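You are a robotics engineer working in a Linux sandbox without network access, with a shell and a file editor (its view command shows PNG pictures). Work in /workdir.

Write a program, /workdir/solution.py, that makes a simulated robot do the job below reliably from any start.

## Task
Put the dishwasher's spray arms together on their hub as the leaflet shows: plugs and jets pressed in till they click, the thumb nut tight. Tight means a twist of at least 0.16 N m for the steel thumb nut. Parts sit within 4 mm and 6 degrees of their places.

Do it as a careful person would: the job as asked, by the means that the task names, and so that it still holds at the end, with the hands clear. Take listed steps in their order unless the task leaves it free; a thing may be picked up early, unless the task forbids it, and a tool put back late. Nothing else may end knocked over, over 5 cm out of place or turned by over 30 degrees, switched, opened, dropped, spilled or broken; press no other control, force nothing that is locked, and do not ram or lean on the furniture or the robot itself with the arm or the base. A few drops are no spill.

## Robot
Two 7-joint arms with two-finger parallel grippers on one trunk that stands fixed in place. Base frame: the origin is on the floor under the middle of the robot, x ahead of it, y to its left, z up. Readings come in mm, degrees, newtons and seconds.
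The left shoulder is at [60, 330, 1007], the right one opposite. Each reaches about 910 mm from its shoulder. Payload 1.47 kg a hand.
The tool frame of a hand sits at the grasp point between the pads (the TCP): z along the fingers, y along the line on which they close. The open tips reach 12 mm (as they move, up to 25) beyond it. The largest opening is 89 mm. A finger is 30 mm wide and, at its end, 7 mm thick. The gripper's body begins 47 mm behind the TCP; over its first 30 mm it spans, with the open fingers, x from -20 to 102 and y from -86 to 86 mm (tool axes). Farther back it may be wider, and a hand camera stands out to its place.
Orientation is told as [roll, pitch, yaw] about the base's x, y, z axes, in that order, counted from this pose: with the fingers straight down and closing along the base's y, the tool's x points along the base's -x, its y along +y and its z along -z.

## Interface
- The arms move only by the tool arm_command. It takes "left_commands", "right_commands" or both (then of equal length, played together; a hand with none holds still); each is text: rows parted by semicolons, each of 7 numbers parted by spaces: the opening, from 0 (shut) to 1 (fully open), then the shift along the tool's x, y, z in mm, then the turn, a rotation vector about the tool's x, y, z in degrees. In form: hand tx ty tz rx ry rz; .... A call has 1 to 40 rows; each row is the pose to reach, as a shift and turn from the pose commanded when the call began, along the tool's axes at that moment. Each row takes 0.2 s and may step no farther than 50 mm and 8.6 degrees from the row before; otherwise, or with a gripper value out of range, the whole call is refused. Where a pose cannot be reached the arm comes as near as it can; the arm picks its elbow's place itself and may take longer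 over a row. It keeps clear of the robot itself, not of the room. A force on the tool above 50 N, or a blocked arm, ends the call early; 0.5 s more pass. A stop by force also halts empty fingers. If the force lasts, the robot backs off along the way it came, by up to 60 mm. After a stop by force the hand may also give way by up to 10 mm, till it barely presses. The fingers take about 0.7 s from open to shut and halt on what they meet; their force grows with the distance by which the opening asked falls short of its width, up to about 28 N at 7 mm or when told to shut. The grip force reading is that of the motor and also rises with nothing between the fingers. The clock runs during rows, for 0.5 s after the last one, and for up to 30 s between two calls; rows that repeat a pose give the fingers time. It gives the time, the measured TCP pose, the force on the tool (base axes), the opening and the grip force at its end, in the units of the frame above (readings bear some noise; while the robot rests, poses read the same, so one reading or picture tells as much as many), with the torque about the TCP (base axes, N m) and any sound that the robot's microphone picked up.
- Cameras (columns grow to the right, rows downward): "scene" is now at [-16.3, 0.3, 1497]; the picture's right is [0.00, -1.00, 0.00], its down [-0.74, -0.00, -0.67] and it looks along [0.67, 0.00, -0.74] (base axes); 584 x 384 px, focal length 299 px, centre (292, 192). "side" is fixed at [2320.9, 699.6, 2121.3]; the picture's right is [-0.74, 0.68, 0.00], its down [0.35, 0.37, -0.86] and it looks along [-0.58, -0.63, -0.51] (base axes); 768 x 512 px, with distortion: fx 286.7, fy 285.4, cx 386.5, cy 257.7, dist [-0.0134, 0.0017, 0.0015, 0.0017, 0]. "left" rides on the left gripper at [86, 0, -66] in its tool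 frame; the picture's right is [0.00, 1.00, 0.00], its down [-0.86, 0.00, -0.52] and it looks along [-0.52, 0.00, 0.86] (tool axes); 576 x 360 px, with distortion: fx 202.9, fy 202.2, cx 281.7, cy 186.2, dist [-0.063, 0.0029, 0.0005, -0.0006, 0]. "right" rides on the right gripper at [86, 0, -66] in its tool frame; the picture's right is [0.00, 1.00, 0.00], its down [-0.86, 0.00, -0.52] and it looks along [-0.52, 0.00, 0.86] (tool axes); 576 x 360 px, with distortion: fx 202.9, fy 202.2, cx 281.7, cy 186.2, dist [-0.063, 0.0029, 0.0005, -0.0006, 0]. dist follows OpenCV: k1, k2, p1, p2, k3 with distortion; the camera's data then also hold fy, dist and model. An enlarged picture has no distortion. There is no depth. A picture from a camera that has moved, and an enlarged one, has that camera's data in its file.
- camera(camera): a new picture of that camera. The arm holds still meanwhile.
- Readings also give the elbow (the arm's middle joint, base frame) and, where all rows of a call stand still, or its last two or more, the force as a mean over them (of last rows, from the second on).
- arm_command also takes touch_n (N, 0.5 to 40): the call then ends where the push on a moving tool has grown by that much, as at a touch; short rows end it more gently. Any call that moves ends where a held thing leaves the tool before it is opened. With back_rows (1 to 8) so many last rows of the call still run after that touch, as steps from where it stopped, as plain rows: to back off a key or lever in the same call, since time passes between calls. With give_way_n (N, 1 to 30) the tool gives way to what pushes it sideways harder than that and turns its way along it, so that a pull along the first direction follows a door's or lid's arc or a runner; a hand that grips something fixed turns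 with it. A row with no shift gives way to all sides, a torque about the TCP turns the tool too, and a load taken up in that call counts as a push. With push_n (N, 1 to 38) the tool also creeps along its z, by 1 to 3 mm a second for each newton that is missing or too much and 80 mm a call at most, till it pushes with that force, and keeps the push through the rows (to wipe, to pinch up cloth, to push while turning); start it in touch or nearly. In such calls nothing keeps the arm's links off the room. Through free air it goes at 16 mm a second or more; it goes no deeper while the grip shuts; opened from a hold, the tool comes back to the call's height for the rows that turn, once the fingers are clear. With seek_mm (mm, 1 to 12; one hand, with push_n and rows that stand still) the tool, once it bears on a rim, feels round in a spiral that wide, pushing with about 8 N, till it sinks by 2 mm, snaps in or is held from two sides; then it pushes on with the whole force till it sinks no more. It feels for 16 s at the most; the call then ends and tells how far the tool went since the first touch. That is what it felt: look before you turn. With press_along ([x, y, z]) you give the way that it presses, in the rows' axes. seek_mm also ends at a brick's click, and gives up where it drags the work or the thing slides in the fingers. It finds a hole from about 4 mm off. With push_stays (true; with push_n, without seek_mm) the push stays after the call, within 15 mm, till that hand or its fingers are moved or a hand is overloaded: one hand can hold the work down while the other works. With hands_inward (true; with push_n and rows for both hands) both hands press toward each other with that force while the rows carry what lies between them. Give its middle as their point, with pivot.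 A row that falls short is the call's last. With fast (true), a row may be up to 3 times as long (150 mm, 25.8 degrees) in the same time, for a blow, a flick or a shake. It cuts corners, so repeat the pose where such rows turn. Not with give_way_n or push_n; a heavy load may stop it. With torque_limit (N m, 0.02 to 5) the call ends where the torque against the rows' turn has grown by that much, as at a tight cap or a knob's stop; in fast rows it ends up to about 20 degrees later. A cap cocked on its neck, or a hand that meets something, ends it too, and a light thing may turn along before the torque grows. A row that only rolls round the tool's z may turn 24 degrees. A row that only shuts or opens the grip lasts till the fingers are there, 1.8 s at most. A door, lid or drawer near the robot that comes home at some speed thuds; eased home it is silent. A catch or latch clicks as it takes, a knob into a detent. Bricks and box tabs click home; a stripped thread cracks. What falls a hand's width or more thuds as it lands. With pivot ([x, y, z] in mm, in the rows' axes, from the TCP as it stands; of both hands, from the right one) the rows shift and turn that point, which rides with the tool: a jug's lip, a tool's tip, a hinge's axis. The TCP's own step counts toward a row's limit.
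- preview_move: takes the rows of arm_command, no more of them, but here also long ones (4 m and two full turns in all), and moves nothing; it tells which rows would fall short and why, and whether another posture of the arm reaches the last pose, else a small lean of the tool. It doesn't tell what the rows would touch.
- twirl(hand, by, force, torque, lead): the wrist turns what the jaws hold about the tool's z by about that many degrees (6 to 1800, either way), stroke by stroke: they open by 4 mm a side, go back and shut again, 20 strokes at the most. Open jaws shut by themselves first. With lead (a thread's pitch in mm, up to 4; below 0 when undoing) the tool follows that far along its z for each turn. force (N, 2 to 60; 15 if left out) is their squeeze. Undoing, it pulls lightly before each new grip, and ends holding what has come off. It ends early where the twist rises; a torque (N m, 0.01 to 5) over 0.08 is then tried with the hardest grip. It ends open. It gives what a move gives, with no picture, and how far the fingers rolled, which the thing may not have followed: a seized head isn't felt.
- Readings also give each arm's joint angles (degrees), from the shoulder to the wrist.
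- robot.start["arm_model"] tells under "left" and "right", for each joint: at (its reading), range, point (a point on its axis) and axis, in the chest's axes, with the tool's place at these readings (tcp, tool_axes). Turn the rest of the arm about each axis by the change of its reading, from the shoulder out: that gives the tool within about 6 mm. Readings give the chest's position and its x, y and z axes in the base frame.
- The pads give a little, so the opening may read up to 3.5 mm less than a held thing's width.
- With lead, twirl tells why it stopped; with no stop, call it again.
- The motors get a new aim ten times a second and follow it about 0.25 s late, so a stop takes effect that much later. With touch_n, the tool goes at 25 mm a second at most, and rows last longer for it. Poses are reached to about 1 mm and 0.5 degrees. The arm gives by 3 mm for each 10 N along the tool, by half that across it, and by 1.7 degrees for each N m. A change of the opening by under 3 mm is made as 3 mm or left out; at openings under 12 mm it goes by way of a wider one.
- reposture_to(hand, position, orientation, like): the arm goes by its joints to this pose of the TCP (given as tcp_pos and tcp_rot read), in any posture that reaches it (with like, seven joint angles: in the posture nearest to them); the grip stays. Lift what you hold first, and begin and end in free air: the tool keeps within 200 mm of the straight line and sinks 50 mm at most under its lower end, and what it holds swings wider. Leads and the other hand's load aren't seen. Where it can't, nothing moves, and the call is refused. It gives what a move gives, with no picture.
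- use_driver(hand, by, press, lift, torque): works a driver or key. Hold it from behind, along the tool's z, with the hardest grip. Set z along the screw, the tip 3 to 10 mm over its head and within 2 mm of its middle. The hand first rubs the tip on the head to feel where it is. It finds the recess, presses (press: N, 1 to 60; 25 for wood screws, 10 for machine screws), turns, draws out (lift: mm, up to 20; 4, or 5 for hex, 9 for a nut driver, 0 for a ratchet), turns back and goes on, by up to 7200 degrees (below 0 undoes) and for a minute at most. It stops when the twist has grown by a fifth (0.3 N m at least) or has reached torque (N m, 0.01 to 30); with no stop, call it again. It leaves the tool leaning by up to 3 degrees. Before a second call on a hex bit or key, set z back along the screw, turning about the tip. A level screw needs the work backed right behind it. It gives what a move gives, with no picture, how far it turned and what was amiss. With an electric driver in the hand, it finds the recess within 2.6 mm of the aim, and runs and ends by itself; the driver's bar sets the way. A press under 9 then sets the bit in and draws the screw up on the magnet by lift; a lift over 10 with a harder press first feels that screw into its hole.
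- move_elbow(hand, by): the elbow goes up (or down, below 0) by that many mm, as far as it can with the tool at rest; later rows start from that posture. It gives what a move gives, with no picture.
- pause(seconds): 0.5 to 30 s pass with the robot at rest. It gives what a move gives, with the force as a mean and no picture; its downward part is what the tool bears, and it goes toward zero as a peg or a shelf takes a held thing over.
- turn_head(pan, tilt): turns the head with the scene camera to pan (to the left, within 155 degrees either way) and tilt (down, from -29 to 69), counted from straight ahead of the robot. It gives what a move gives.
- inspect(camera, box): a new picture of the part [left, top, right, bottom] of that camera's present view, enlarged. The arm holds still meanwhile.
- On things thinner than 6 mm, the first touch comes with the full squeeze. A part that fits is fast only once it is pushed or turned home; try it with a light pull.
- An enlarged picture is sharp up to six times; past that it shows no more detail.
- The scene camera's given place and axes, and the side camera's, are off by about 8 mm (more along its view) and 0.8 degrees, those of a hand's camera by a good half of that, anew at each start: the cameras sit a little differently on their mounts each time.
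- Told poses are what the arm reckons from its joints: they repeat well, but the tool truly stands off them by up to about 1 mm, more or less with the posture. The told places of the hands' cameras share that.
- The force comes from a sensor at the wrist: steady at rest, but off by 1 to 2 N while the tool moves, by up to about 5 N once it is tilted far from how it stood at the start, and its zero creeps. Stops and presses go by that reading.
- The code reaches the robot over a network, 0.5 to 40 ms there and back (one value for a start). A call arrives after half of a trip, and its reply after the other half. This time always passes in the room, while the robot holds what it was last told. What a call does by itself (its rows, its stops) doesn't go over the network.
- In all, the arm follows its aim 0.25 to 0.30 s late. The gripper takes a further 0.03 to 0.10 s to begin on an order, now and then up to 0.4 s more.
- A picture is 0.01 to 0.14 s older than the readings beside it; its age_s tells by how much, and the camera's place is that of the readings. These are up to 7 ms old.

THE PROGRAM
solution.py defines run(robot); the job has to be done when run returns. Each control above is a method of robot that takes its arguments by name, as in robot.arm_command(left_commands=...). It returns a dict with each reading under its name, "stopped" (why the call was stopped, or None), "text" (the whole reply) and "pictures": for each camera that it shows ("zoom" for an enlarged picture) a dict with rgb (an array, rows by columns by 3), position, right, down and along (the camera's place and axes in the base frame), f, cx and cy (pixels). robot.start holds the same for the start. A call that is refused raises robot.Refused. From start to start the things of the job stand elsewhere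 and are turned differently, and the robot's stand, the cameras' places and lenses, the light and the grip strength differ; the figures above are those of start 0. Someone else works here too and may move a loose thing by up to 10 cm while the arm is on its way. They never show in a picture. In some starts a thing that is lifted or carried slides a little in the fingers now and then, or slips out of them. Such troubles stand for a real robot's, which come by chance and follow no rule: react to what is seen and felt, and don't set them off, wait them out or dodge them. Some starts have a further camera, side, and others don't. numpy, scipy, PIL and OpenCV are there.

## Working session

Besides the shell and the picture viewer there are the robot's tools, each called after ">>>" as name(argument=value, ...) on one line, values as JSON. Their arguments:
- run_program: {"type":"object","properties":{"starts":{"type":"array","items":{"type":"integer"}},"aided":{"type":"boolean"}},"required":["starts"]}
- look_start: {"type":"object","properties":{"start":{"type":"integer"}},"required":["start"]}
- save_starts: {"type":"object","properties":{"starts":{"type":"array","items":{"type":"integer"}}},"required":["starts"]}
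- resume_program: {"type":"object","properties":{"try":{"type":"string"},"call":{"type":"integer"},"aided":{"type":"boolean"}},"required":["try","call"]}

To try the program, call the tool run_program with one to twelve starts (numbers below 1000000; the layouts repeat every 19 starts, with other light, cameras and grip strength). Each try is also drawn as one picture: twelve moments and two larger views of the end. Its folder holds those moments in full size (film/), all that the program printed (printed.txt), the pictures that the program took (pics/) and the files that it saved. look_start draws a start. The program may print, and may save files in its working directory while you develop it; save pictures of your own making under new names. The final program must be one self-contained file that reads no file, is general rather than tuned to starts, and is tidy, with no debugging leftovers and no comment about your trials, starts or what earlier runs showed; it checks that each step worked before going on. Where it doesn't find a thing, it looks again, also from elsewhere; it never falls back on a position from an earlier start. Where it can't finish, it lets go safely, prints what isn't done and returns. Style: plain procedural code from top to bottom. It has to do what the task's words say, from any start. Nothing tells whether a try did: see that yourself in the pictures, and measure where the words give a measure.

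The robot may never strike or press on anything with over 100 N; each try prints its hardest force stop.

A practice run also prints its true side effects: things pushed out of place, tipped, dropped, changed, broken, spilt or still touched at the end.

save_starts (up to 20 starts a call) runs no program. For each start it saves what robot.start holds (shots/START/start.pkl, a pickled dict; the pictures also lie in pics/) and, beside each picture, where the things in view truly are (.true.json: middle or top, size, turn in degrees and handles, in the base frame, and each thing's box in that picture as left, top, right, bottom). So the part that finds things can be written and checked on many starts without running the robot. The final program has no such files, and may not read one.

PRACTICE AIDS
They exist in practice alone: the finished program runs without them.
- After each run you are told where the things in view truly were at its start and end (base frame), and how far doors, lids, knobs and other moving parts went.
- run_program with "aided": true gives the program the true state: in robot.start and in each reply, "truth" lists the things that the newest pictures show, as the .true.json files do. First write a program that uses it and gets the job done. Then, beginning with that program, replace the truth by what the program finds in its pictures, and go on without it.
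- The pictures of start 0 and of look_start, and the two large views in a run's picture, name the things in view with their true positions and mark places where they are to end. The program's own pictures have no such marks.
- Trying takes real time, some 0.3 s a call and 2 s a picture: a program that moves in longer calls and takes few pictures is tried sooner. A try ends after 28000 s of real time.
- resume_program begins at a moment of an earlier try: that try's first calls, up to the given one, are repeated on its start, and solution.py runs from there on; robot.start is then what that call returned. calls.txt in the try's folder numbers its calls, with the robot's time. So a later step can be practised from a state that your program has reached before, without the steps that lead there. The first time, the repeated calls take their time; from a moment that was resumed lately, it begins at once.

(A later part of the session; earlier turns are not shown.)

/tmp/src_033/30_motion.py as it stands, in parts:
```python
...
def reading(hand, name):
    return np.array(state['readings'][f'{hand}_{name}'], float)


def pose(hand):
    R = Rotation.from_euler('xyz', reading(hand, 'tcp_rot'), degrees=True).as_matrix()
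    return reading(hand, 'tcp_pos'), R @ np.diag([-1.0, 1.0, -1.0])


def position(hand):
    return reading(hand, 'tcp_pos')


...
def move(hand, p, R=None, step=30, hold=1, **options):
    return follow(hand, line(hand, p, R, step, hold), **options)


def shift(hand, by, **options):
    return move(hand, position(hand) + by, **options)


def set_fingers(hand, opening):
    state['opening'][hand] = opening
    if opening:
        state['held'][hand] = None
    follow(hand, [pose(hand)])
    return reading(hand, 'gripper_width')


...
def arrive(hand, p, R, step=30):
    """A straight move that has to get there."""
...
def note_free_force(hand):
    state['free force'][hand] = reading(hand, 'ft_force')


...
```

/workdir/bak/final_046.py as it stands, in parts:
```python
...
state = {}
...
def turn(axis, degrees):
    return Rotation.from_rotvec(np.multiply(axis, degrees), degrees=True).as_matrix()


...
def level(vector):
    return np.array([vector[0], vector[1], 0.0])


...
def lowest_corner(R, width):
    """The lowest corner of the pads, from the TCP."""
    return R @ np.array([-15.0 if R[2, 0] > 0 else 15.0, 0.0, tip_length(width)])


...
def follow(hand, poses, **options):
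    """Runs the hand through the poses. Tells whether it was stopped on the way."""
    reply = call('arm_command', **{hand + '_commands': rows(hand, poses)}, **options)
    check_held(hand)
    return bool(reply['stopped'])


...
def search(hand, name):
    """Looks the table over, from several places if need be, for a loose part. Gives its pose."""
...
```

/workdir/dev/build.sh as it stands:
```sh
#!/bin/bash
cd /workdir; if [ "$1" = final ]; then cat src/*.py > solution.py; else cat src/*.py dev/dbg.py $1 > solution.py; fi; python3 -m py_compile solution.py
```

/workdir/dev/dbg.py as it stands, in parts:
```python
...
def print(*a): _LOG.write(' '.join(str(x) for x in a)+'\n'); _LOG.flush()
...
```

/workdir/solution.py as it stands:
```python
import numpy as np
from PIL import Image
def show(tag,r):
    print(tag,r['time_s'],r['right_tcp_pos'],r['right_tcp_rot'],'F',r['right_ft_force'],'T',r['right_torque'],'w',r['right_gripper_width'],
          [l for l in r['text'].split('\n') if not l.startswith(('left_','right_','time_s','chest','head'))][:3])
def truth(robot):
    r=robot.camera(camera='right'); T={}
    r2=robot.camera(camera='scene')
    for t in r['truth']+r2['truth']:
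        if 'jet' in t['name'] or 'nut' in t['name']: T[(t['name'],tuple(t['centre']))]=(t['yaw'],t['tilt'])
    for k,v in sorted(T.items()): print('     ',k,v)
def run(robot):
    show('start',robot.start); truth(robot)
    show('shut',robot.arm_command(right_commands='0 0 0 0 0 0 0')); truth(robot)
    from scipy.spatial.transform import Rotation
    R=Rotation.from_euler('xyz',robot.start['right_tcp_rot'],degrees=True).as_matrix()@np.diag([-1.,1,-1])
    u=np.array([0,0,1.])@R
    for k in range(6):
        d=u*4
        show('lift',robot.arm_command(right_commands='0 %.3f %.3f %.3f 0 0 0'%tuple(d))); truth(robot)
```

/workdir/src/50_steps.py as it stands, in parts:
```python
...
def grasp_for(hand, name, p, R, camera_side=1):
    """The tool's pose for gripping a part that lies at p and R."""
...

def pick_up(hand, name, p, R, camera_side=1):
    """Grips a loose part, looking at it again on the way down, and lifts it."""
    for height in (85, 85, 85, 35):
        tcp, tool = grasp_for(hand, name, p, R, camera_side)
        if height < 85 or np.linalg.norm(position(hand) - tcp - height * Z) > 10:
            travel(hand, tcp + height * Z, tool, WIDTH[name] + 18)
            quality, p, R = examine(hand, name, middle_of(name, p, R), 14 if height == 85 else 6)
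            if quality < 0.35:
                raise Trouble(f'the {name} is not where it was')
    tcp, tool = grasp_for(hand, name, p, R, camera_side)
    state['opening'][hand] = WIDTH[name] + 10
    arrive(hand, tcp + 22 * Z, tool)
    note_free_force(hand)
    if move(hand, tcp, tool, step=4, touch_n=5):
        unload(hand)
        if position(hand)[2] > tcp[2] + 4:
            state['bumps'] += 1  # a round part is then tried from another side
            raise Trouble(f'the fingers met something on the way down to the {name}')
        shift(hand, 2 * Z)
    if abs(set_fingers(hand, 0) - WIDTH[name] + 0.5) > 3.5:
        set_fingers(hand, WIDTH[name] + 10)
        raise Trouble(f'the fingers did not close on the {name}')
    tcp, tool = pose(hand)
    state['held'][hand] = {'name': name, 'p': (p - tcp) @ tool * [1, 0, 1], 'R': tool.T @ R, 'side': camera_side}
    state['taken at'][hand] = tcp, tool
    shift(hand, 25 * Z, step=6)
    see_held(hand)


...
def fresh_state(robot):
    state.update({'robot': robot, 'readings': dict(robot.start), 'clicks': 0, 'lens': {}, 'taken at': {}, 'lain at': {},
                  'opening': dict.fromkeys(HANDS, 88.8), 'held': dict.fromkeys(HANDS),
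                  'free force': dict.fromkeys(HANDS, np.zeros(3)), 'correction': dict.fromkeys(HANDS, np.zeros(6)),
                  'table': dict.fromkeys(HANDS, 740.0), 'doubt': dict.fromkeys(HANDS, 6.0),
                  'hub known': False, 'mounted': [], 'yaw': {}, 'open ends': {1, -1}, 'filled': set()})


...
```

>>> resume_program(try="047_start719020", call=347, aided=true)

```text
start 719020: the program ran to its end; ended at 418 s after 23 calls; force stops 0; side effects: sa jet1 is still touched; picture: runs/048_start719020/film.png
truly, at the start (base frame, mm): spray arm hub middle [761.0, 236.0, 805.0], turned -90.0 degrees; bearing ring middle [601.0, -70.0, 750.0], turned -7.0 degrees; thick wash arm middle [606.0, 275.0, 763.0], turned -88.0 degrees; thin rinse arm middle [536.0, 273.0, 762.0], turned -88.0 degrees; end plug middle [662.0, -79.0, 761.0], turned -7.0 degrees; end plug middle [654.0, -148.0, 761.0], turned 173.0 degrees; blue rinse jet middle [725.0, -86.0, 758.0], turned -7.0 degrees; blue rinse jet middle [771.0, -162.0, 758.0], turned -7.0 degrees; yellow rinse jet middle [717.0, -156.0, 758.0], turned -7.0 degrees; yellow rinse jet middle [779.0, -93.0, 758.0], turned -7.0 degrees; steel thumb nut middle [592.0, -143.0, 753.0], turned -7.0 degrees; spray arm tray middle [572.0, 274.0, 747.0], turned -88.0 degrees
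truly, at the end (base frame, mm): spray arm hub middle [743.0, 89.0, 805.0], turned -85.0 degrees; bearing ring middle [743.0, 90.0, 781.0], turned 0.0 degrees; thick wash arm middle [743.0, 90.0, 806.0], turned -58.0 degrees; thin rinse arm middle [743.0, 90.0, 843.0], turned -58.0 degrees; end plug middle [632.0, 267.0, 806.0], turned -148.0 degrees; end plug middle [853.0, -87.0, 806.0], turned 32.0 degrees; blue rinse jet middle [833.0, -54.0, 859.0], turned -8.0 degrees; blue rinse jet middle [770.0, -165.0, 783.0], turned -6.0 degrees; yellow rinse jet middle [710.0, -143.0, 755.0], turned 41.0 degrees; yellow rinse jet middle [810.0, -141.0, 752.0], turned -43.0 degrees; steel thumb nut middle [592.0, -145.0, 753.0], turned -7.0 degrees; jet tray middle [691.0, -119.0, 747.0], turned -97.0 degrees; spray arm tray middle [572.0, 274.0, 747.0], turned -88.0 degrees
.0)) (-97.0, 2)
      ('steel thumb nut', (592.0, -144.0, 754.0)) (-7.0, 2)
      ('yellow rinse jet', (716.0, -157.0, 764.0)) (-7.0, 2)
      ('yellow rinse jet', (779.0, -95.0, 765.0)) (-11.0, 2)
lift 415.9 [765.2, -164.7, 795.2] [0.2, 40.1, -166.7] F [-1.8, -0.3, -3.0] T [0.07, -0.24, 0.05] w 15.6 ["right joints allow a turn about the tool's z of: [230.0, -230.0]"]
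      ('blue rinse jet', (770.0, -165.0, 771.0)) (-6.0, 0)
      ('blue rinse jet', (770.0, -164.0, 771.0)) (-6.0, 0)
      ('blue rinse jet', (833.0, -54.0, 859.0)) (-8.0, 0)
      ('jet tray', (691.0, -119.0, 755.0)) (-97.0, 3)
      ('steel thumb nut', (592.0, -144.0, 755.0)) (-7.0, 3)
      ('yellow rinse jet', (715.0, -157.0, 767.0)) (-7.0, 3)
      ('yellow rinse jet', (779.0, -95.0, 770.0)) (-11.0, 3)
lift 416.7 [765.2, -164.8, 800.1] [0.2, 39.9, -166.8] F [-1.3, -0.7, -1.3] T [0.09, -0.23, 0.03] w 15.6 ["right joints allow a turn about the tool's z of: [230.0, -230.0]"]
      ('blue rinse jet', (770.0, -165.0, 775.0)) (-6.0, 0)
      ('blue rinse jet', (833.0, -54.0, 859.0)) (-8.0, 0)
      ('jet tray', (691.0, -119.0, 747.0)) (-97.0, 0)
      ('steel thumb nut', (592.0, -145.0, 753.0)) (-7.0, 0)
      ('yellow rinse jet', (707.0, -136.0, 758.0)) (47.0, 139)
      ('yellow rinse jet', (707.0, -135.0, 760.0)) (48.0, 140)
      ('yellow rinse jet', (794.0, -117.0, 755.0)) (154.0, 120)
      ('yellow rinse jet', (794.0, -113.0, 757.0)) (168.0, 133)
lift 417.4 [765.2, -164.8, 803.6] [0.2, 39.8, -166.8] F [-1.2, -0.6, -0.9] T [0.08, -0.21, 0.03] w 15.6 ["right joints allow a turn about the tool's z of: [230.0, -230.0]"]
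      ('blue rinse jet', (770.0, -165.0, 779.0)) (-6.0, 0)
      ('blue rinse jet', (833.0, -54.0, 859.0)) (-8.0, 0)
      ('jet tray', (691.0, -119.0, 747.0)) (-97.0, 0)
      ('steel thumb nut', (592.0, -145.0, 753.0)) (-7.0, 0)
      ('yellow rinse jet', (710.0, -143.0, 755.0)) (41.0, 118)
      ('yellow rinse jet', (810.0, -141.0, 752.0)) (-43.0, 90)
lift 418.2 [765.5, -164.7, 807.7] [0.2, 39.8, -166.8] F [-1.3, -0.6, -0.9] T [0.08, -0.2, 0.03] w 15.6 ["right joints allow a turn about the tool's z of: [230.0, -230.0]"]
      ('blue rinse jet', (770.0, -165.0, 783.0)) (-6.0, 0)
      ('blue rinse jet', (833.0, -54.0, 859.0)) (-8.0, 0)
      ('jet tray', (691.0, -119.0, 747.0)) (-97.0, 0)
      ('steel thumb nut', (592.0, -145.0, 753.0)) (-7.0, 0)
      ('yellow rinse jet', (710.0, -143.0, 755.0)) (41.0, 118)
      ('yellow rinse jet', (810.0, -141.0, 752.0)) (-43.0, 90)
```

```bash
cd /workdir && cp bak/final_046.py solution.py; cat runs/048_start719020/printed.txt | cut -c1-200 | head -50
```

```text
start 412.4 [765.8, -165.0, 783.2] [0.2, 40.1, -166.7] F [-1.1, -0.6, -0.9] T [0.07, -0.19, 0.04] w 25.7 ["right joints allow a turn about the tool's z of: [230.0, -230.0]"]
      ('blue rinse jet', (770.0, -164.0, 758.0)) (-7.0, 0)
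      ('jet tray', (691.0, -119.0, 747.0)) (-97.0, 0)
      ('steel thumb nut', (592.0, -144.0, 753.0)) (-7.0, 0)
      ('yellow rinse jet', (716.0, -157.0, 758.0)) (-7.0, 0)
      ('yellow rinse jet', (779.0, -95.0, 758.0)) (-11.0, 0)
shut 413.4 [765.8, -165.0, 783.1] [0.2, 40.1, -166.8] F [-1.1, 0.1, -0.7] T [0.01, -0.2, -0.06] w 15.6 ["right joints allow a turn about the tool's z of: [230.0, -230.0]"]
      ('blue rinse jet', (771.0, -165.0, 759.0)) (-6.0, 0)
      ('jet tray', (691.0, -119.0, 747.0)) (-97.0, 0)
      ('steel thumb nut', (592.0, -144.0, 753.0)) (-7.0, 0)
      ('yellow rinse jet', (716.0, -157.0, 758.0)) (-7.0, 0)
      ('yellow rinse jet', (779.0, -95.0, 758.0)) (-11.0, 0)
lift 414.4 [765.4, -165.2, 786.2] [0.3, 40.0, -166.7] F [-1.5, -0.4, -2.8] T [0.02, -0.17, 0.01] w 15.6 ["right joints allow a turn about the tool's z of: [230.0, -230.0]"]
      ('blue rinse jet', (770.0, -165.0, 762.0)) (-6.0, 0)
      ('jet tray', (690.0, -120.0, 749.0)) (-97.0, 1)
      ('steel thumb nut', (592.0, -145.0, 753.0)) (-7.0, 1)
      ('yellow rinse jet', (716.0, -157.0, 761.0)) (-8.0, 1)
      ('yellow rinse jet', (779.0, -96.0, 762.0)) (-11.0, 1)
lift 415.1 [765.3, -165.0, 790.1] [0.2, 40.2, -166.7] F [-1.7, -0.5, -3.1] T [0.08, -0.28, 0.06] w 15.6 ["right joints allow a turn about the tool's z of: [230.0, -230.0]"]
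      ('blue rinse jet', (770.0, -165.0, 766.0)) (-6.0, 0)
      ('jet tray', (691.0, -120.0, 752.0)) (-97.0, 2)
      ('steel thumb nut', (592.0, -144.0, 754.0)) (-7.0, 2)
      ('yellow rinse jet', (716.0, -157.0, 764.0)) (-7.0, 2)
      ('yellow rinse jet', (779.0, -95.0, 765.0)) (-11.0, 2)
lift 415.9 [765.2, -164.7, 795.2] [0.2, 40.1, -166.7] F [-1.8, -0.3, -3.0] T [0.07, -0.24, 0.05] w 15.6 ["right joints allow a turn about the tool's z of: [230.0, -230.0]"]
      ('blue rinse jet', (770.0, -165.0, 771.0)) (-6.0, 0)
      ('blue rinse jet', (770.0, -164.0, 771.0)) (-6.0, 0)
      ('blue rinse jet', (833.0, -54.0, 859.0)) (-8.0, 0)
      ('jet tray', (691.0, -119.0, 755.0)) (-97.0, 3)
      ('steel thumb nut', (592.0, -144.0, 755.0)) (-7.0, 3)
      ('yellow rinse jet', (715.0, -157.0, 767.0)) (-7.0, 3)
      ('yellow rinse jet', (779.0, -95.0, 770.0)) (-11.0, 3)
lift 416.7 [765.2, -164.8, 800.1] [0.2, 39.9, -166.8] F [-1.3, -0.7, -1.3] T [0.09, -0.23, 0.03] w 15.6 ["right joints allow a turn about the tool's z of: [230.0, -230.0]"]
      ('blue rinse jet', (770.0, -165.0, 775.0)) (-6.0, 0)
      ('blue rinse jet', (833.0, -54.0, 859.0)) (-8.0, 0)
      ('jet tray', (691.0, -119.0, 747.0)) (-97.0, 0)
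      ('steel thumb nut', (592.0, -145.0, 753.0)) (-7.0, 0)
      ('yellow rinse jet', (707.0, -136.0, 758.0)) (47.0, 139)
      ('yellow rinse jet', (707.0, -135.0, 760.0)) (48.0, 140)
      ('yellow rinse jet', (794.0, -117.0, 755.0)) (154.0, 120)
      ('yellow rinse jet', (794.0, -113.0, 757.0)) (168.0, 133)
lift 417.4 [765.2, -164.8, 803.6] [0.2, 39.8, -166.8] F [-1.2, -0.6, -0.9] T [0.08, -0.21, 0.03] w 15.6 ["right joints allow a turn about the tool's z of: [230.0, -230.0]"]
      ('blue rinse jet', (770.0, -165.0, 779.0)) (-6.0, 0)
      ('blue rinse jet', (833.0, -54.0, 859.0)) (-8.0, 0)
      ('jet tray', (691.0, -119.0, 747.0)) (-97.0, 0)
      ('steel thumb nut', (592.0, -145.0, 753.0)) (-7.0, 0)
      ('yellow rinse jet', (710.0, -143.0, 755.0)) (41.0, 118)
      ('yellow rinse jet', (810.0, -141.0, 752.0)) (-43.0, 90)
lift 418.2 [765.5, -164.7, 807.7] [0.2, 39.8, -166.8] F [-1.3, -0.6, -0.9] T [0.08, -0.2, 0.03] w 15.6 ["right joints allow a turn about the tool's z of: [230.0, -230.0]"]
      ('blue rinse jet', (770.0, -165.0, 783.0)) (-6.0, 0)
```

```bash
cd /workdir && cat > /tmp/exp.py <<'E'

def truths():
    r=state['robot'].camera(camera='right'); r2=state['robot'].camera(camera='scene')
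    return r['truth']+r2['truth']
def F(): return reading('right','ft_force')
def run(robot):
    fresh_state(robot); state['bumps']=0; h='right'
    state['opening'][h]=26; state['opening']['left']=float(reading('left','gripper_width'))
    rng=np.random.default_rng(1)
    def trial(tag):
        f0=F(); set_fingers(h,0); f1=F(); p,R=pose(h); out=[]
        for k in range(4):
            move(h,p+3.5*Z,R,step=2,hold=2); d=F()-f0; out.append((round(float(d[2]),1),round(float(position(h)[2]-p[2]),1)))
            if d[2]>-1.0:
                move(h,p+6*Z,R,step=2,hold=2); out.append(('6mm',round(float((F()-f0)[2]),1))); break
            move(h,p,R,step=2,hold=1)
        move(h,p,R,step=2,hold=1); set_fingers(h,26)
        print(tag,'shut',(f1-f0).round(1),out)
    trial('first')
    for n in range(45):
        shift(h,35*Z)
        if n%3==0:
            T=truths()
            jets=[t for t in T if 'rinse jet' in t['name'] and t['centre'][2]<765 and t['tilt']<10]
            print([(t['centre'],t['tilt']) for t in T if 'jet tray' in t['name']][:1],len(jets))
            if not jets: break
            jet=jets[rng.integers(len(jets))]
        off=np.append(rng.normal(0,0.7,2),0)
        p=np.array(jet['centre'],float)-12.5*Z+off
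        tcp,tool=grasp_for(h,'blue jet',p,np.eye(3))
        arrive(h,tcp+35*Z,tool); arrive(h,tcp+22*Z,tool)
        if move(h,tcp,tool,step=4,touch_n=5): print('met'); continue
        trial(f"{n} {jet['centre']} {off[:2].round(1)}")
E
cat src/*.py /tmp/exp.py > solution.py
```

```text
(no output)
```

>>> resume_program(try="047_start719020", call=347, aided=true)

```text
start 719020: the program ran to its end; ended at 930 s after 446 calls; force stops 0; side effects: none; picture: runs/049_start719020/film.png
truly, at the start (base frame, mm): spray arm hub middle [761.0, 236.0, 805.0], turned -90.0 degrees; bearing ring middle [601.0, -70.0, 750.0], turned -7.0 degrees; thick wash arm middle [606.0, 275.0, 763.0], turned -88.0 degrees; thin rinse arm middle [536.0, 273.0, 762.0], turned -88.0 degrees; end plug middle [662.0, -79.0, 761.0], turned -7.0 degrees; end plug middle [654.0, -148.0, 761.0], turned 173.0 degrees; blue rinse jet middle [725.0, -86.0, 758.0], turned -7.0 degrees; blue rinse jet middle [771.0, -162.0, 758.0], turned -7.0 degrees; yellow rinse jet middle [717.0, -156.0, 758.0], turned -7.0 degrees; yellow rinse jet middle [779.0, -93.0, 758.0], turned -7.0 degrees; steel thumb nut middle [592.0, -143.0, 753.0], turned -7.0 degrees; spray arm tray middle [572.0, 274.0, 747.0], turned -88.0 degrees
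truly, at the end (base frame, mm): spray arm hub middle [743.0, 89.0, 805.0], turned -85.0 degrees; thick wash arm middle [743.0, 90.0, 806.0], turned -58.0 degrees; thin rinse arm middle [743.0, 90.0, 843.0], turned -58.0 degrees; end plug middle [632.0, 267.0, 806.0], turned -148.0 degrees; end plug middle [853.0, -87.0, 806.0], turned 32.0 degrees; blue rinse jet middle [774.0, -176.0, 758.0], turned -3.0 degrees; yellow rinse jet middle [720.0, -168.0, 758.0], turned -1.0 degrees; yellow rinse jet middle [785.0, -107.0, 758.0], turned -28.0 degrees; steel thumb nut middle [595.0, -148.0, 753.0], turned -10.0 degrees; jet tray middle [695.0, -128.0, 747.0], turned -100.0 degrees; spray arm tray middle [572.0, 274.0, 747.0], turned -88.0 degrees
, 758.0] [-0.1 -0.7] shut [-0.1  0.2  0. ] [(-0.4, 3.1), ('6mm', -0.2)]
20 [782.0, -102.0, 758.0] [-0.1  0.1] shut [-0.1  0.1  0.3] [(0.1, 3.1), ('6mm', -0.1)]
[([693.0, -124.0, 747.0], 0)] 6
21 [772.0, -172.0, 758.0] [ 0.  -0.4] shut [-0.1  0.   0.1] [(-0.2, 3.6), ('6mm', -0.2)]
22 [772.0, -172.0, 758.0] [0.4 0.6] shut [0.2 0.  0.1] [(-0.2, 3.3), ('6mm', -0.1)]
23 [772.0, -172.0, 758.0] [ 0.2 -0.6] shut [0.1 0.  0.3] [(0.3, 3.1), ('6mm', 0.2)]
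[([693.0, -125.0, 747.0], 0)] 6
24 [772.0, -174.0, 758.0] [-0.4  0.6] shut [ 0.1 -0.1  0.3] [(-0.5, 3.3), ('6mm', 0.0)]
25 [772.0, -174.0, 758.0] [-0.8  0.6] shut [ 0.1  0.1 -0.2] [(-0.3, 3.1), ('6mm', -0.3)]
26 [772.0, -174.0, 758.0] [-0.  -0.9] shut [-0.5  0.3  0.8] [(0.1, 3.5), ('6mm', 0.0)]
[([694.0, -126.0, 747.0], 0)] 6
27 [718.0, -164.0, 758.0] [-0.2  0. ] shut [-0.1  0.2 -0.2] [(-0.2, 3.1), ('6mm', -0.4)]
28 [718.0, -164.0, 758.0] [ 0.2 -0.7] shut [0.2 0.  0.1] [(-0.1, 3.3), ('6mm', -0.3)]
29 [718.0, -164.0, 758.0] [-0.8  0.1] shut [ 0.  -0.1 -0.1] [(0.0, 3.2), ('6mm', -0.3)]
[([694.0, -126.0, 747.0], 0)] 6
30 [784.0, -104.0, 758.0] [0.2 0.5] shut [0.4 0.1 0.3] [(0.0, 3.5), ('6mm', 0.0)]
31 [784.0, -104.0, 758.0] [-1.2  0.2] shut [ 0.1 -0.1  0.1] [(-0.2, 3.6), ('6mm', -0.3)]
32 [784.0, -104.0, 758.0] [ 0.9 -0.2] shut [0.  0.1 0.2] [(0.2, 2.9), ('6mm', 0.2)]
[([694.0, -126.0, 747.0], 0)] 6
33 [718.0, -164.0, 758.0] [-0.6  0.5] shut [-0.1  0.   0. ] [(-0.3, 3.9), ('6mm', -0.2)]
34 [718.0, -164.0, 758.0] [0.2 0.6] shut [-0.1 -0.3  0.3] [(0.0, 3.8), ('6mm', -0.2)]
35 [718.0, -164.0, 758.0] [-0.2 -1. ] shut [-0.2  0.6  0.2] [(0.1, 3.1), ('6mm', 0.1)]
[([694.0, -126.0, 747.0], 0)] 6
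36 [784.0, -105.0, 758.0] [-0.3  0.5] shut [ 0.  -0.3  1. ] [(-0.1, 3.0), ('6mm', -0.2)]
37 [784.0, -105.0, 758.0] [ 0.1 -1.1] shut [0.3 0.  0.3] [(-0.1, 3.1), ('6mm', -0.2)]
38 [784.0, -105.0, 758.0] [-0.8  0.6] shut [0.  0.1 0.1] [(0.2, 2.7), ('6mm', 0.2)]
[([695.0, -126.0, 747.0], 0)] 4
39 [784.0, -105.0, 758.0] [ 0.5 -0.4] shut [ 0.1 -0.2  0.1] [(-0.2, 3.7), ('6mm', -0.3)]
40 [784.0, -105.0, 758.0] [-0.   0.3] shut [ 0.  -0.2  0.1] [(-0.2, 3.7), ('6mm', -0.2)]
41 [784.0, -105.0, 758.0] [0.3 0.6] shut [ 0.   0.  -0.2] [(-0.2, 2.9), ('6mm', 0.0)]
[([695.0, -126.0, 747.0], 0)] 6
42 [773.0, -175.0, 758.0] [-0.1 -0.2] shut [0.1 0.  0.2] [(0.1, 3.9), ('6mm', 0.0)]
43 [773.0, -175.0, 758.0] [ 0.7 -1.6] shut [-0.1  0.1  0.1] [(-0.3, 3.7), ('6mm', -0.1)]
44 [773.0, -175.0, 758.0] [-0.1  0. ] shut [ 0.  -0.3  0. ] [(0.0, 3.5), ('6mm', 0.1)]
```

```bash
cd /workdir && cp bak/final_046.py solution.py; cat runs/049_start719020/printed.txt | cut -c1-200
```

```text
first shut [-0.1  0.3 -0.1] [(-1.8, 2.5), (-1.8, 3.4), (-1.9, 3.0), (-1.6, 4.0)]
[([690.0, -119.0, 747.0], 0)] 6
0 [779.0, -96.0, 758.0] [0.6 0.2] shut [-1.   0.7  0.4] [(0.0, 2.9), ('6mm', -0.1)]
1 [779.0, -96.0, 758.0] [-0.9  0.6] shut [0. 0. 0.] [(-0.4, 2.9), ('6mm', -0.1)]
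2 [779.0, -96.0, 758.0] [ 0.3 -0.4] shut [ 0.2 -0.2  0.2] [(0.0, 2.9), ('6mm', -0.4)]
[([691.0, -120.0, 747.0], 0)] 6
3 [770.0, -166.0, 758.0] [0.4 0.3] shut [ 0.3  0.  -0.3] [(-0.1, 3.2), ('6mm', -0.4)]
4 [770.0, -166.0, 758.0] [0.2 0. ] shut [-0.1  0.2  0.2] [(-0.2, 3.3), ('6mm', -0.1)]
5 [770.0, -166.0, 758.0] [ 0.4 -0.5] shut [0.1 0.1 0.1] [(0.2, 3.0), ('6mm', 0.0)]
[([691.0, -120.0, 747.0], 0)] 6
6 [780.0, -98.0, 758.0] [-0.3  0.4] shut [0.1 0.1 0.3] [(-0.1, 2.7), ('6mm', -0.1)]
7 [780.0, -98.0, 758.0] [ 0.  -0.2] shut [0.  0.1 0.3] [(-0.2, 3.2), ('6mm', -0.1)]
8 [780.0, -98.0, 758.0] [-0.5 -0.2] shut [-0.1 -0.1 -0.2] [(-0.2, 3.2), ('6mm', -0.3)]
[([691.0, -121.0, 747.0], 0)] 4
9 [781.0, -99.0, 758.0] [ 0.  -0.2] shut [ 0.1 -0.1 -0.1] [(-0.1, 3.5), ('6mm', 0.0)]
10 [781.0, -99.0, 758.0] [0.9 0.7] shut [ 0.3  0.  -0.1] [(-0.2, 3.1), ('6mm', -0.3)]
11 [781.0, -99.0, 758.0] [-1.9 -1.3] shut [ 0.   0.2 -0.5] [(-0.6, 3.4), ('6mm', -0.6)]
[([692.0, -122.0, 747.0], 0)] 6
12 [716.0, -160.0, 758.0] [-0.3  0.1] shut [ 0.  -0.2  0.2] [(-0.4, 3.1), ('6mm', 0.0)]
13 [716.0, -160.0, 758.0] [0.2 1.5] shut [0.4 0.2 0.3] [(0.0, 3.0), ('6mm', -0.2)]
14 [716.0, -160.0, 758.0] [-0.8 -0.3] shut [-0.2  0.   0. ] [(-0.2, 3.2), ('6mm', -0.1)]
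[([692.0, -122.0, 747.0], 0)] 6
15 [771.0, -169.0, 758.0] [1.4 0.5] shut [0.2 0.3 0.1] [(-0.2, 3.6), ('6mm', -0.1)]
16 [771.0, -169.0, 758.0] [ 0.5 -0.4] shut [-0.3  0.  -0.3] [(-0.5, 3.0), ('6mm', -0.2)]
17 [771.0, -169.0, 758.0] [-1.2  0.1] shut [-0.1  0.   0. ] [(-0.2, 3.3), ('6mm', 0.0)]
[([693.0, -123.0, 747.0], 0)] 6
18 [782.0, -102.0, 758.0] [-0.9 -0.5] shut [ 0.6 -0.3  2. ] [(0.1, 2.8), ('6mm', -0.3)]
19 [782.0, -102.0, 758.0] [-0.1 -0.7] shut [-0.1  0.2  0. ] [(-0.4, 3.1), ('6mm', -0.2)]
20 [782.0, -102.0, 758.0] [-0.1  0.1] shut [-0.1  0.1  0.3] [(0.1, 3.1), ('6mm', -0.1)]
[([693.0, -124.0, 747.0], 0)] 6
21 [772.0, -172.0, 758.0] [ 0.  -0.4] shut [-0.1  0.   0.1] [(-0.2, 3.6), ('6mm', -0.2)]
22 [772.0, -172.0, 758.0] [0.4 0.6] shut [0.2 0.  0.1] [(-0.2, 3.3), ('6mm', -0.1)]
23 [772.0, -172.0, 758.0] [ 0.2 -0.6] shut [0.1 0.  0.3] [(0.3, 3.1), ('6mm', 0.2)]
[([693.0, -125.0, 747.0], 0)] 6
24 [772.0, -174.0, 758.0] [-0.4  0.6] shut [ 0.1 -0.1  0.3] [(-0.5, 3.3), ('6mm', 0.0)]
25 [772.0, -174.0, 758.0] [-0.8  0.6] shut [ 0.1  0.1 -0.2] [(-0.3, 3.1), ('6mm', -0.3)]
26 [772.0, -174.0, 758.0] [-0.  -0.9] shut [-0.5  0.3  0.8] [(0.1, 3.5), ('6mm', 0.0)]
[([694.0, -126.0, 747.0], 0)] 6
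27 [718.0, -164.0, 758.0] [-0.2  0. ] shut [-0.1  0.2 -0.2] [(-0.2, 3.1), ('6mm', -0.4)]
28 [718.0, -164.0, 758.0] [ 0.2 -0.7] shut [0.2 0.  0.1] [(-0.1, 3.3), ('6mm', -0.3)]
29 [718.0, -164.0, 758.0] [-0.8  0.1] shut [ 0.  -0.1 -0.1] [(0.0, 3.2), ('6mm', -0.3)]
[([694.0, -126.0, 747.0], 0)] 6
30 [784.0, -104.0, 758.0] [0.2 0.5] shut [0.4 0.1 0.3] [(0.0, 3.5), ('6mm', 0.0)]
31 [784.0, -104.0, 758.0] [-1.2  0.2] shut [ 0.1 -0.1  0.1] [(-0.2, 3.6), ('6mm', -0.3)]
32 [784.0, -104.0, 758.0] [ 0.9 -0.2] shut [0.  0.1 0.2] [(0.2, 2.9), ('6mm', 0.2)]
[([694.0, -126.0, 747.0], 0)] 6
33 [718.0, -164.0, 758.0] [-0.6  0.5] shut [-0.1  0.   0. ] [(-0.3, 3.9), ('6mm', -0.2)]
34 [718.0, -164.0, 758.0] [0.2 0.6] shut [-0.1 -0.3  0.3] [(0.0, 3.8), ('6mm', -0.2)]
35 [718.0, -164.0, 758.0] [-0.2 -1. ] shut [-0.2  0.6  0.2] [(0.1, 3.1), ('6mm', 0.1)]
[([694.0, -126.0, 747.0], 0)] 6
36 [784.0, -105.0, 758.0] [-0.3  0.5] shut [ 0.  -0.3  1. ] [(-0.1, 3.0), ('6mm', -0.2)]
37 [784.0, -105.0, 758.0] [ 0.1 -1.1] shut [0.3 0.  0.3] [(-0.1, 3.1), ('6mm', -0.2)]
38 [784.0, -105.0, 758.0] [-0.8  0.6] shut [0.  0.1 0.1] [(0.2, 2.7), ('6mm', 0.2)]
[([695.0, -126.0, 747.0], 0)] 4
39 [784.0, -105.0, 758.0] [ 0.5 -0.4] shut [ 0.1 -0.2  0.1] [(-0.2, 3.7), ('6mm', -0.3)]
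40 [784.0, -105.0, 758.0] [-0.   0.3] shut [ 0.  -0.2  0.1] [(-0.2, 3.7), ('6mm', -0.2)]
41 [784.0, -105.0, 758.0] [0.3 0.6] shut [ 0.   0.  -0.2] [(-0.2, 2.9), ('6mm', 0.0)]
[([695.0, -126.0, 747.0], 0)] 6
42 [773.0, -175.0, 758.0] [-0.1 -0.2] shut [0.1 0.  0.2] [(0.1, 3.9), ('6mm', 0.0)]
43 [773.0, -175.0, 758.0] [ 0.7 -1.6] shut [-0.1  0.1  0.1] [(-0.3, 3.7), ('6mm', -0.1)]
44 [773.0, -175.0, 758.0] [-0.1  0. ] shut [ 0.  -0.3  0. ] [(0.0, 3.5), ('6mm', 0.1)]
```

```bash
cd /workdir && cmp solution.py bak/final_046.py && python3 - <<'E'
import glob,re,numpy as np,collections
D=[];ev=collections.Counter()
for d in sorted(glob.glob('runs/03[3-7]*')+glob.glob('runs/04[05]*')):
    try: L=open(d+'/log.txt').read().splitlines()
    except: continue
    for i,l in enumerate(L):
        if re.match(r'> \d+ examine right (blue|yellow) jet 6',l):
            R=[re.search(r' F=(\S+) (\S+) (\S+) T=.* w=(\S+)',x) for x in L[i+1:i+5]]
            if all(R) and float(R[3].group(4))<18:
                f=[float(r.group(3)) for r in R]; D.append((f[1]-f[0],f[2]-f[0],f[3]-f[0]))
D=np.array(D); print(len(D)); print('bottom/shut/lifted minus free: mean',D.mean(0).round(2),'sd',D.std(0).round(2),'min',D.min(0).round(1),'max',D.max(0).round(1))
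for d in sorted(glob.glob('runs/03[3-9]*')+glob.glob('runs/04[5-7]*')):
    for f in ('log.txt','printed.txt'):
        try: L=open(d+'/'+f).read().splitlines()
        except: continue
        for l in set(l for l in L if re.match(r'(the|checking|lining|clearing|getting) [a-z ]+: ',l)): ev[l]+=1
for k,v in ev.most_common(): print(v,k)
E
```

```text
200
bottom/shut/lifted minus free: mean [ 0.06  0.18 -0.1 ] sd [0.21 0.39 0.22] min [-0.5 -0.6 -0.7] max [0.8 2.3 0.6]
8 the bearing ring: the hub is not where it was
5 the thumb nut: the nut is not where it was
3 the plugs: the plug did not go into the tube
2 the thick arm: the thick arm slipped out of the fingers
2 the plugs: the plug is not where it was
2 the thumb nut: the nut slipped out of the fingers
1 the plugs: the end of the thick arm is not where it was
1 the bearing ring: the fingers did not close on the ring
1 the thumb nut: the stud is not where it was
1 the thumb nut: the nut did not get tight
1 the right yellow jet: the fingers met something on the way down to the yellow jet
1 the thin arm: the thin arm slipped out of the fingers
```

```bash
cd /workdir && python3 - <<'E'
p='src/50_steps.py'; s=open(p).read()
old='''def pick_up(hand, name, p, R, camera_side=1):'''
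new='''def ease_out(hand, name):
    """Lifts a gripped jet a little. Where it binds in its holder, so that the tray comes along, grips it afresh."""
    p, R = pose(hand)
    for _ in range(5):
        move(hand, p + 3.5 * Z, R, step=2, hold=2)
        if reading(hand, 'ft_force')[2] > state['free force'][hand][2] - 1:
            return
        move(hand, p, R, step=2)
        set_fingers(hand, WIDTH[name] + 10)
        set_fingers(hand, 0)


def pick_up(hand, name, p, R, camera_side=1):'''
assert old in s; s=s.replace(old,new)
old='''    tcp, tool = pose(hand)
    state['held'][hand] = {'name': name, 'p': (p - tcp) @ tool * [1, 0, 1], 'R': tool.T @ R, 'side': camera_side}
    state['taken at'][hand] = tcp, tool
    shift(hand, 25 * Z, step=6)
'''
new='''    tcp, tool = state['taken at'][hand] = pose(hand)
    if 'jet' in name:
        ease_out(hand, name)
    state['held'][hand] = {'name': name, 'p': (p - tcp) @ tool * [1, 0, 1], 'R': tool.T @ R, 'side': camera_side}
    move(hand, tcp + 25 * Z, step=6)
'''
assert old in s; s=s.replace(old,new)
open(p,'w').write(s)
E
cat > /tmp/exp.py <<'E'

def truths():
    r=state['robot'].camera(camera='right'); r2=state['robot'].camera(camera='scene')
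    return sorted({(t['name'],tuple(t['centre']),t['tilt']) for t in r['truth']+r2['truth'] if 'jet' in t['name']})
_call=call
def call(c,**k):
    r=_call(c,**k); print(r['right_tcp_pos'],r['right_ft_force'],r['right_gripper_width']); return r
def run(robot):
    fresh_state(robot); state['bumps']=0; h='right'
    state['opening'][h]=26; note_free_force(h)
    set_fingers(h,0); tcp,tool=pose(h)
    ease_out(h,'blue jet')
    move(h,tcp+25*Z,step=6)
    for t in truths(): print(t)
E
cat src/*.py /tmp/exp.py > solution.py
```

```text
(no output)
```

>>> resume_program(try="047_start719020", call=347, aided=true)

```text
start 719020: the program ran to its end; ended at 421 s after 9 calls; force stops 0; side effects: sa jet1 is still touched; picture: runs/050_start719020/film.png
truly, at the start (base frame, mm): spray arm hub middle [761.0, 236.0, 805.0], turned -90.0 degrees; bearing ring middle [601.0, -70.0, 750.0], turned -7.0 degrees; thick wash arm middle [606.0, 275.0, 763.0], turned -88.0 degrees; thin rinse arm middle [536.0, 273.0, 762.0], turned -88.0 degrees; end plug middle [662.0, -79.0, 761.0], turned -7.0 degrees; end plug middle [654.0, -148.0, 761.0], turned 173.0 degrees; blue rinse jet middle [725.0, -86.0, 758.0], turned -7.0 degrees; blue rinse jet middle [771.0, -162.0, 758.0], turned -7.0 degrees; yellow rinse jet middle [717.0, -156.0, 758.0], turned -7.0 degrees; yellow rinse jet middle [779.0, -93.0, 758.0], turned -7.0 degrees; steel thumb nut middle [592.0, -143.0, 753.0], turned -7.0 degrees; spray arm tray middle [572.0, 274.0, 747.0], turned -88.0 degrees
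truly, at the end (base frame, mm): spray arm hub middle [743.0, 89.0, 805.0], turned -85.0 degrees; bearing ring middle [743.0, 90.0, 781.0], turned 0.0 degrees; thick wash arm middle [743.0, 90.0, 806.0], turned -58.0 degrees; thin rinse arm middle [743.0, 90.0, 843.0], turned -58.0 degrees; end plug middle [632.0, 267.0, 806.0], turned -148.0 degrees; end plug middle [853.0, -87.0, 806.0], turned 32.0 degrees; blue rinse jet middle [833.0, -54.0, 859.0], turned -8.0 degrees; blue rinse jet middle [772.0, -165.0, 782.0], turned -5.0 degrees; yellow rinse jet middle [716.0, -157.0, 758.0], turned -7.0 degrees; yellow rinse jet middle [780.0, -95.0, 758.0], turned -11.0 degrees; steel thumb nut middle [592.0, -144.0, 753.0], turned -7.0 degrees; jet tray middle [691.0, -119.0, 747.0], turned -97.0 degrees; spray arm tray middle [572.0, 274.0, 747.0], turned -88.0 degrees
[765.8, -164.9, 783.2] [-1.2, -0.3, -1.0] 15.6
[765.3, -164.8, 785.7] [-2.0, -0.3, -2.7] 15.6
[765.7, -164.8, 783.5] [-1.1, -1.0, -2.2] 15.6
[765.9, -165.0, 784.7] [-1.0, -0.7, -0.9] 25.7
[765.8, -164.9, 784.6] [-1.2, -0.7, -0.8] 15.6
[765.7, -164.9, 786.4] [-1.1, -0.5, -0.7] 15.6
[766.5, -165.0, 808.1] [-1.2, -0.3, -1.3] 15.6
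('blue rinse jet', (772.0, -165.0, 782.0), 0)
('blue rinse jet', (833.0, -54.0, 859.0), 0)
('jet tray', (691.0, -119.0, 747.0), 0)
('yellow rinse jet', (716.0, -157.0, 758.0), 0)
('yellow rinse jet', (780.0, -95.0, 758.0), 0)
```

```bash
cd /workdir && cp bak/final_046.py solution.py; cat runs/050_start719020/printed.txt | cut -c1-200
```

```text
[765.8, -164.9, 783.2] [-1.2, -0.3, -1.0] 15.6
[765.3, -164.8, 785.7] [-2.0, -0.3, -2.7] 15.6
[765.7, -164.8, 783.5] [-1.1, -1.0, -2.2] 15.6
[765.9, -165.0, 784.7] [-1.0, -0.7, -0.9] 25.7
[765.8, -164.9, 784.6] [-1.2, -0.7, -0.8] 15.6
[765.7, -164.9, 786.4] [-1.1, -0.5, -0.7] 15.6
[766.5, -165.0, 808.1] [-1.2, -0.3, -1.3] 15.6
('blue rinse jet', (772.0, -165.0, 782.0), 0)
('blue rinse jet', (833.0, -54.0, 859.0), 0)
('jet tray', (691.0, -119.0, 747.0), 0)
('yellow rinse jet', (716.0, -157.0, 758.0), 0)
('yellow rinse jet', (780.0, -95.0, 758.0), 0)
```

```bash
cd /workdir && python3 - <<'E'
p='src/50_steps.py'; s=open(p).read()
old='''        move(hand, p, R, step=2)
        set_fingers(hand, WIDTH[name] + 10)
'''
new='''        move(hand, p - Z, R, step=2, hold=2)
        set_fingers(hand, WIDTH[name] + 10)
'''
assert s.count(old)==1; s=s.replace(old,new)
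open(p,'w').write(s)
E
cat src/*.py /tmp/exp.py > solution.py
```

```text
(no output)
```

>>> resume_program(try="047_start719020", call=347, aided=true)

```text
start 719020: the program ran to its end; ended at 439 s after 24 calls; force stops 0; side effects: sa jet1 is still touched; picture: runs/051_start719020/film.png
truly, at the start (base frame, mm): spray arm hub middle [761.0, 236.0, 805.0], turned -90.0 degrees; bearing ring middle [601.0, -70.0, 750.0], turned -7.0 degrees; thick wash arm middle [606.0, 275.0, 763.0], turned -88.0 degrees; thin rinse arm middle [536.0, 273.0, 762.0], turned -88.0 degrees; end plug middle [662.0, -79.0, 761.0], turned -7.0 degrees; end plug middle [654.0, -148.0, 761.0], turned 173.0 degrees; blue rinse jet middle [725.0, -86.0, 758.0], turned -7.0 degrees; blue rinse jet middle [771.0, -162.0, 758.0], turned -7.0 degrees; yellow rinse jet middle [717.0, -156.0, 758.0], turned -7.0 degrees; yellow rinse jet middle [779.0, -93.0, 758.0], turned -7.0 degrees; steel thumb nut middle [592.0, -143.0, 753.0], turned -7.0 degrees; spray arm tray middle [572.0, 274.0, 747.0], turned -88.0 degrees
truly, at the end (base frame, mm): spray arm hub middle [743.0, 89.0, 805.0], turned -85.0 degrees; bearing ring middle [743.0, 90.0, 781.0], turned 0.0 degrees; thick wash arm middle [743.0, 90.0, 806.0], turned -58.0 degrees; thin rinse arm middle [743.0, 90.0, 843.0], turned -58.0 degrees; end plug middle [632.0, 267.0, 806.0], turned -148.0 degrees; end plug middle [853.0, -87.0, 806.0], turned 32.0 degrees; blue rinse jet middle [833.0, -54.0, 859.0], turned -8.0 degrees; blue rinse jet middle [770.0, -164.0, 784.0], turned -3.0 degrees; yellow rinse jet middle [716.0, -157.0, 758.0], turned -13.0 degrees; yellow rinse jet middle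 [779.0, -94.0, 758.0], turned -10.0 degrees; steel thumb nut middle [592.0, -144.0, 753.0], turned -7.0 degrees; jet tray middle [691.0, -119.0, 747.0], turned -97.0 degrees; spray arm tray middle [572.0, 274.0, 747.0], turned -88.0 degrees
[765.8, -164.9, 783.2] [-1.2, -0.3, -1.0] 15.6
[765.3, -164.8, 785.7] [-2.0, -0.3, -2.7] 15.6
[765.8, -164.9, 783.4] [-2.0, -1.0, -1.7] 15.6
[765.9, -165.0, 783.6] [-1.2, -0.8, -1.0] 25.7
[765.8, -164.9, 783.4] [-1.4, -0.5, -0.8] 15.6
[765.7, -164.8, 785.7] [-1.8, -0.3, -3.1] 15.6
[766.1, -164.7, 783.4] [-1.7, -0.8, -1.6] 15.6
[766.2, -164.7, 783.7] [-0.9, -0.7, -0.8] 25.7
[766.2, -164.8, 782.1] [-2.0, -0.4, -1.0] 15.6
[765.9, -165.0, 787.0] [-1.4, -0.5, -3.1] 15.6
[765.5, -165.4, 782.3] [0.1, -1.2, -1.9] 15.6
[765.6, -165.2, 782.6] [-1.0, -0.6, -1.1] 26.4
[765.6, -165.0, 782.8] [-1.0, -0.4, -1.2] 15.6
[765.9, -164.9, 786.6] [-0.2, -0.9, -2.5] 15.6
[766.1, -164.9, 782.9] [0.4, -1.5, 0.0] 15.6
[765.8, -164.9, 781.7] [-1.2, -0.6, -0.8] 25.9
[765.9, -165.0, 782.0] [-1.4, -0.3, -0.6] 15.6
[765.8, -165.2, 785.8] [-1.7, -0.6, -3.0] 15.6
[765.9, -164.9, 783.1] [-0.9, -0.8, -2.4] 15.6
[766.0, -164.8, 783.3] [-1.2, -0.4, -0.7] 26.4
[765.9, -164.9, 783.1] [-0.8, -0.6, -0.8] 15.6
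[765.5, -164.0, 808.3] [-0.9, -0.4, -1.0] 15.6
('blue rinse jet', (770.0, -164.0, 784.0), 1)
('blue rinse jet', (833.0, -54.0, 859.0), 0)
('jet tray', (691.0, -119.0, 747.0), 0)
('yellow rinse jet', (716.0, -157.0, 758.0), 0)
('yellow rinse jet', (779.0, -94.0, 758.0), 0)
```

```bash
cd /workdir && dev/build.sh final && python3 dev/lint.py && cp solution.py bak/final_052.py && rm -rf bak/src_052 && cp -r src bak/src_052; diff bak/final_046.py solution.py; python3 -c "
import random; random.seed(5); L=[]
for lay in [3,7,1,14,8,2,15,9,16,10,4,17,11,5,18,12,6,0,13,3,9,4,10,14]: L.append(19*random.randrange(1000,52000)+lay)
print(L[:12]); print(L[12:])"; ls runs | sed 's/.*start//' | sort -n | uniq | tr '\n' ' '
```

```text
unused top: {'run'}
long: [] lines 1449
777a778,789
> def ease_out(hand, name):
>     """Lifts a gripped jet a little. Where it binds in its holder, so that the tray comes along, grips it afresh."""
>     p, R = pose(hand)
>     for _ in range(5):
>         move(hand, p + 3.5 * Z, R, step=2, hold=2)
>         if reading(hand, 'ft_force')[2] > state['free force'][hand][2] - 1:
>             return
>         move(hand, p - Z, R, step=2, hold=2)
>         set_fingers(hand, WIDTH[name] + 10)
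>         set_fingers(hand, 0)
> 
> 
800c812,814
<     tcp, tool = pose(hand)
---
>     tcp, tool = state['taken at'][hand] = pose(hand)
>     if 'jet' in name:
>         ease_out(hand, name)
802,803c816
<     state['taken at'][hand] = tcp, tool
<     shift(hand, 25 * Z, step=6)
---
>     move(hand, tcp + 25 * Z, step=6)
[794621, 337067, 942648, 465438, 878739, 940293, 830904, 678993, 55116, 598795, 985211, 329116]
[827100, 83567, 214319, 159973, 481941, 603060, 326034, 493110, 696074, 145962, 733657, 329474]
0 1 2 3 4 5 6 7 8 9 10 11 12 13 14 18 101 102 103 104 105 106 107 108 109 110 111 112 113 114 115 116 117 118 119 201 202 203 204 205 206 207 208 209 210 211 212 301 302 303 304 305 306 307 308 309 310 311 312 19009 38010 57011 76012 95013 114014 133015 152016 171017 190018 209000 228001 304002 380003 456004 475003 532005 608006 665004 684007 700001 701002 702003 703004 704005 705006 706007 707008 708009 709010 710011 711012 712013 713014 714015 715016 716017 717018 718019 719020 720021 721022 722023 723024 760008 836009 912010 988012 
```

```bash
cd /workdir && cp bak/final_046.py /tmp/keep.py && cat > /tmp/exp.py <<'E'

def truths():
    r=state['robot'].camera(camera='right'); r2=state['robot'].camera(camera='scene')
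    return sorted({(t['name'][:6],tuple(t['centre']),t['tilt']) for t in r['truth']+r2['truth'] if 'jet' in t['name'] and t['centre'][2]<800})
def dF(): return round(float(reading('right','ft_force')[2]-state['free force']['right'][2]),1)
def run(robot):
    fresh_state(robot); state['bumps']=0; h='right'
    state['opening'][h]=26; note_free_force(h); p,R=pose(h)
    axis=p+lowest_corner(R,16)+2*level(R[:,2])
    def at(a,up): return axis+turn(Z,a)@(p-axis)+up*Z, turn(Z,a)@R
    for n in range(8):
        set_fingers(h,0); move(h,p+3.5*Z,R,step=2,hold=2); out=[dF()]
        if out[-1]<-1:
            for k in range(4):
                follow(h,[at(a,3.5) for a in (7,14,7,0,-7,-14,-7,0,0,0)]); out.append(dF())
                if out[-1]>-1: break
        move(h,p+5.5*Z,R,step=2,hold=2); out.append(('5.5',dF()))
        print(n,out)
        move(h,p,R,step=2,hold=2); set_fingers(h,26); move(h,p,R,hold=2)
    print(truths())
E
cat src/*.py /tmp/exp.py > solution.py
```

```text
(no output)
```

>>> resume_program(try="047_start719020", call=347, aided=true)

```text
start 719020: the program ran to its end; ended at 479 s after 53 calls; force stops 0; side effects: none; picture: runs/052_start719020/film.png
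truly, at the start (base frame, mm): spray arm hub middle [761.0, 236.0, 805.0], turned -90.0 degrees; bearing ring middle [601.0, -70.0, 750.0], turned -7.0 degrees; thick wash arm middle [606.0, 275.0, 763.0], turned -88.0 degrees; thin rinse arm middle [536.0, 273.0, 762.0], turned -88.0 degrees; end plug middle [662.0, -79.0, 761.0], turned -7.0 degrees; end plug middle [654.0, -148.0, 761.0], turned 173.0 degrees; blue rinse jet middle [725.0, -86.0, 758.0], turned -7.0 degrees; blue rinse jet middle [771.0, -162.0, 758.0], turned -7.0 degrees; yellow rinse jet middle [717.0, -156.0, 758.0], turned -7.0 degrees; yellow rinse jet middle [779.0, -93.0, 758.0], turned -7.0 degrees; steel thumb nut middle [592.0, -143.0, 753.0], turned -7.0 degrees; spray arm tray middle [572.0, 274.0, 747.0], turned -88.0 degrees
truly, at the end (base frame, mm): spray arm hub middle [743.0, 89.0, 805.0], turned -85.0 degrees; thick wash arm middle [743.0, 90.0, 806.0], turned -58.0 degrees; thin rinse arm middle [743.0, 90.0, 843.0], turned -58.0 degrees; end plug middle [632.0, 267.0, 806.0], turned -148.0 degrees; end plug middle [853.0, -87.0, 806.0], turned 32.0 degrees; blue rinse jet middle [773.0, -164.0, 758.0], turned 0.0 degrees; yellow rinse jet middle [718.0, -167.0, 758.0], turned 3.0 degrees; yellow rinse jet middle [784.0, -84.0, 752.0], turned -132.0 degrees; steel thumb nut middle [594.0, -178.0, 753.0], turned 4.0 degrees; jet tray middle [687.0, -135.0, 747.0], turned -86.0 degrees; spray arm tray middle [572.0, 274.0, 747.0], turned -88.0 degrees
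0 [-1.8, 0.1, ('5.5', -0.1)]
1 [-1.9, -0.3, ('5.5', -0.1)]
2 [0.0, ('5.5', -0.2)]
3 [-0.5, ('5.5', -0.3)]
4 [-1.7, -0.3, ('5.5', -0.2)]
5 [-0.3, ('5.5', -0.2)]
6 [0.0, ('5.5', 0.1)]
7 [-0.2, ('5.5', 0.0)]
[('blue r', (773.0, -164.0, 758.0), 0), ('jet tr', (687.0, -135.0, 747.0), 0), ('yellow', (718.0, -167.0, 758.0), 0), ('yellow', (784.0, -84.0, 752.0), 90)]
```

```bash
cd /workdir && cp bak/final_046.py solution.py
```

```text
(no output)
```

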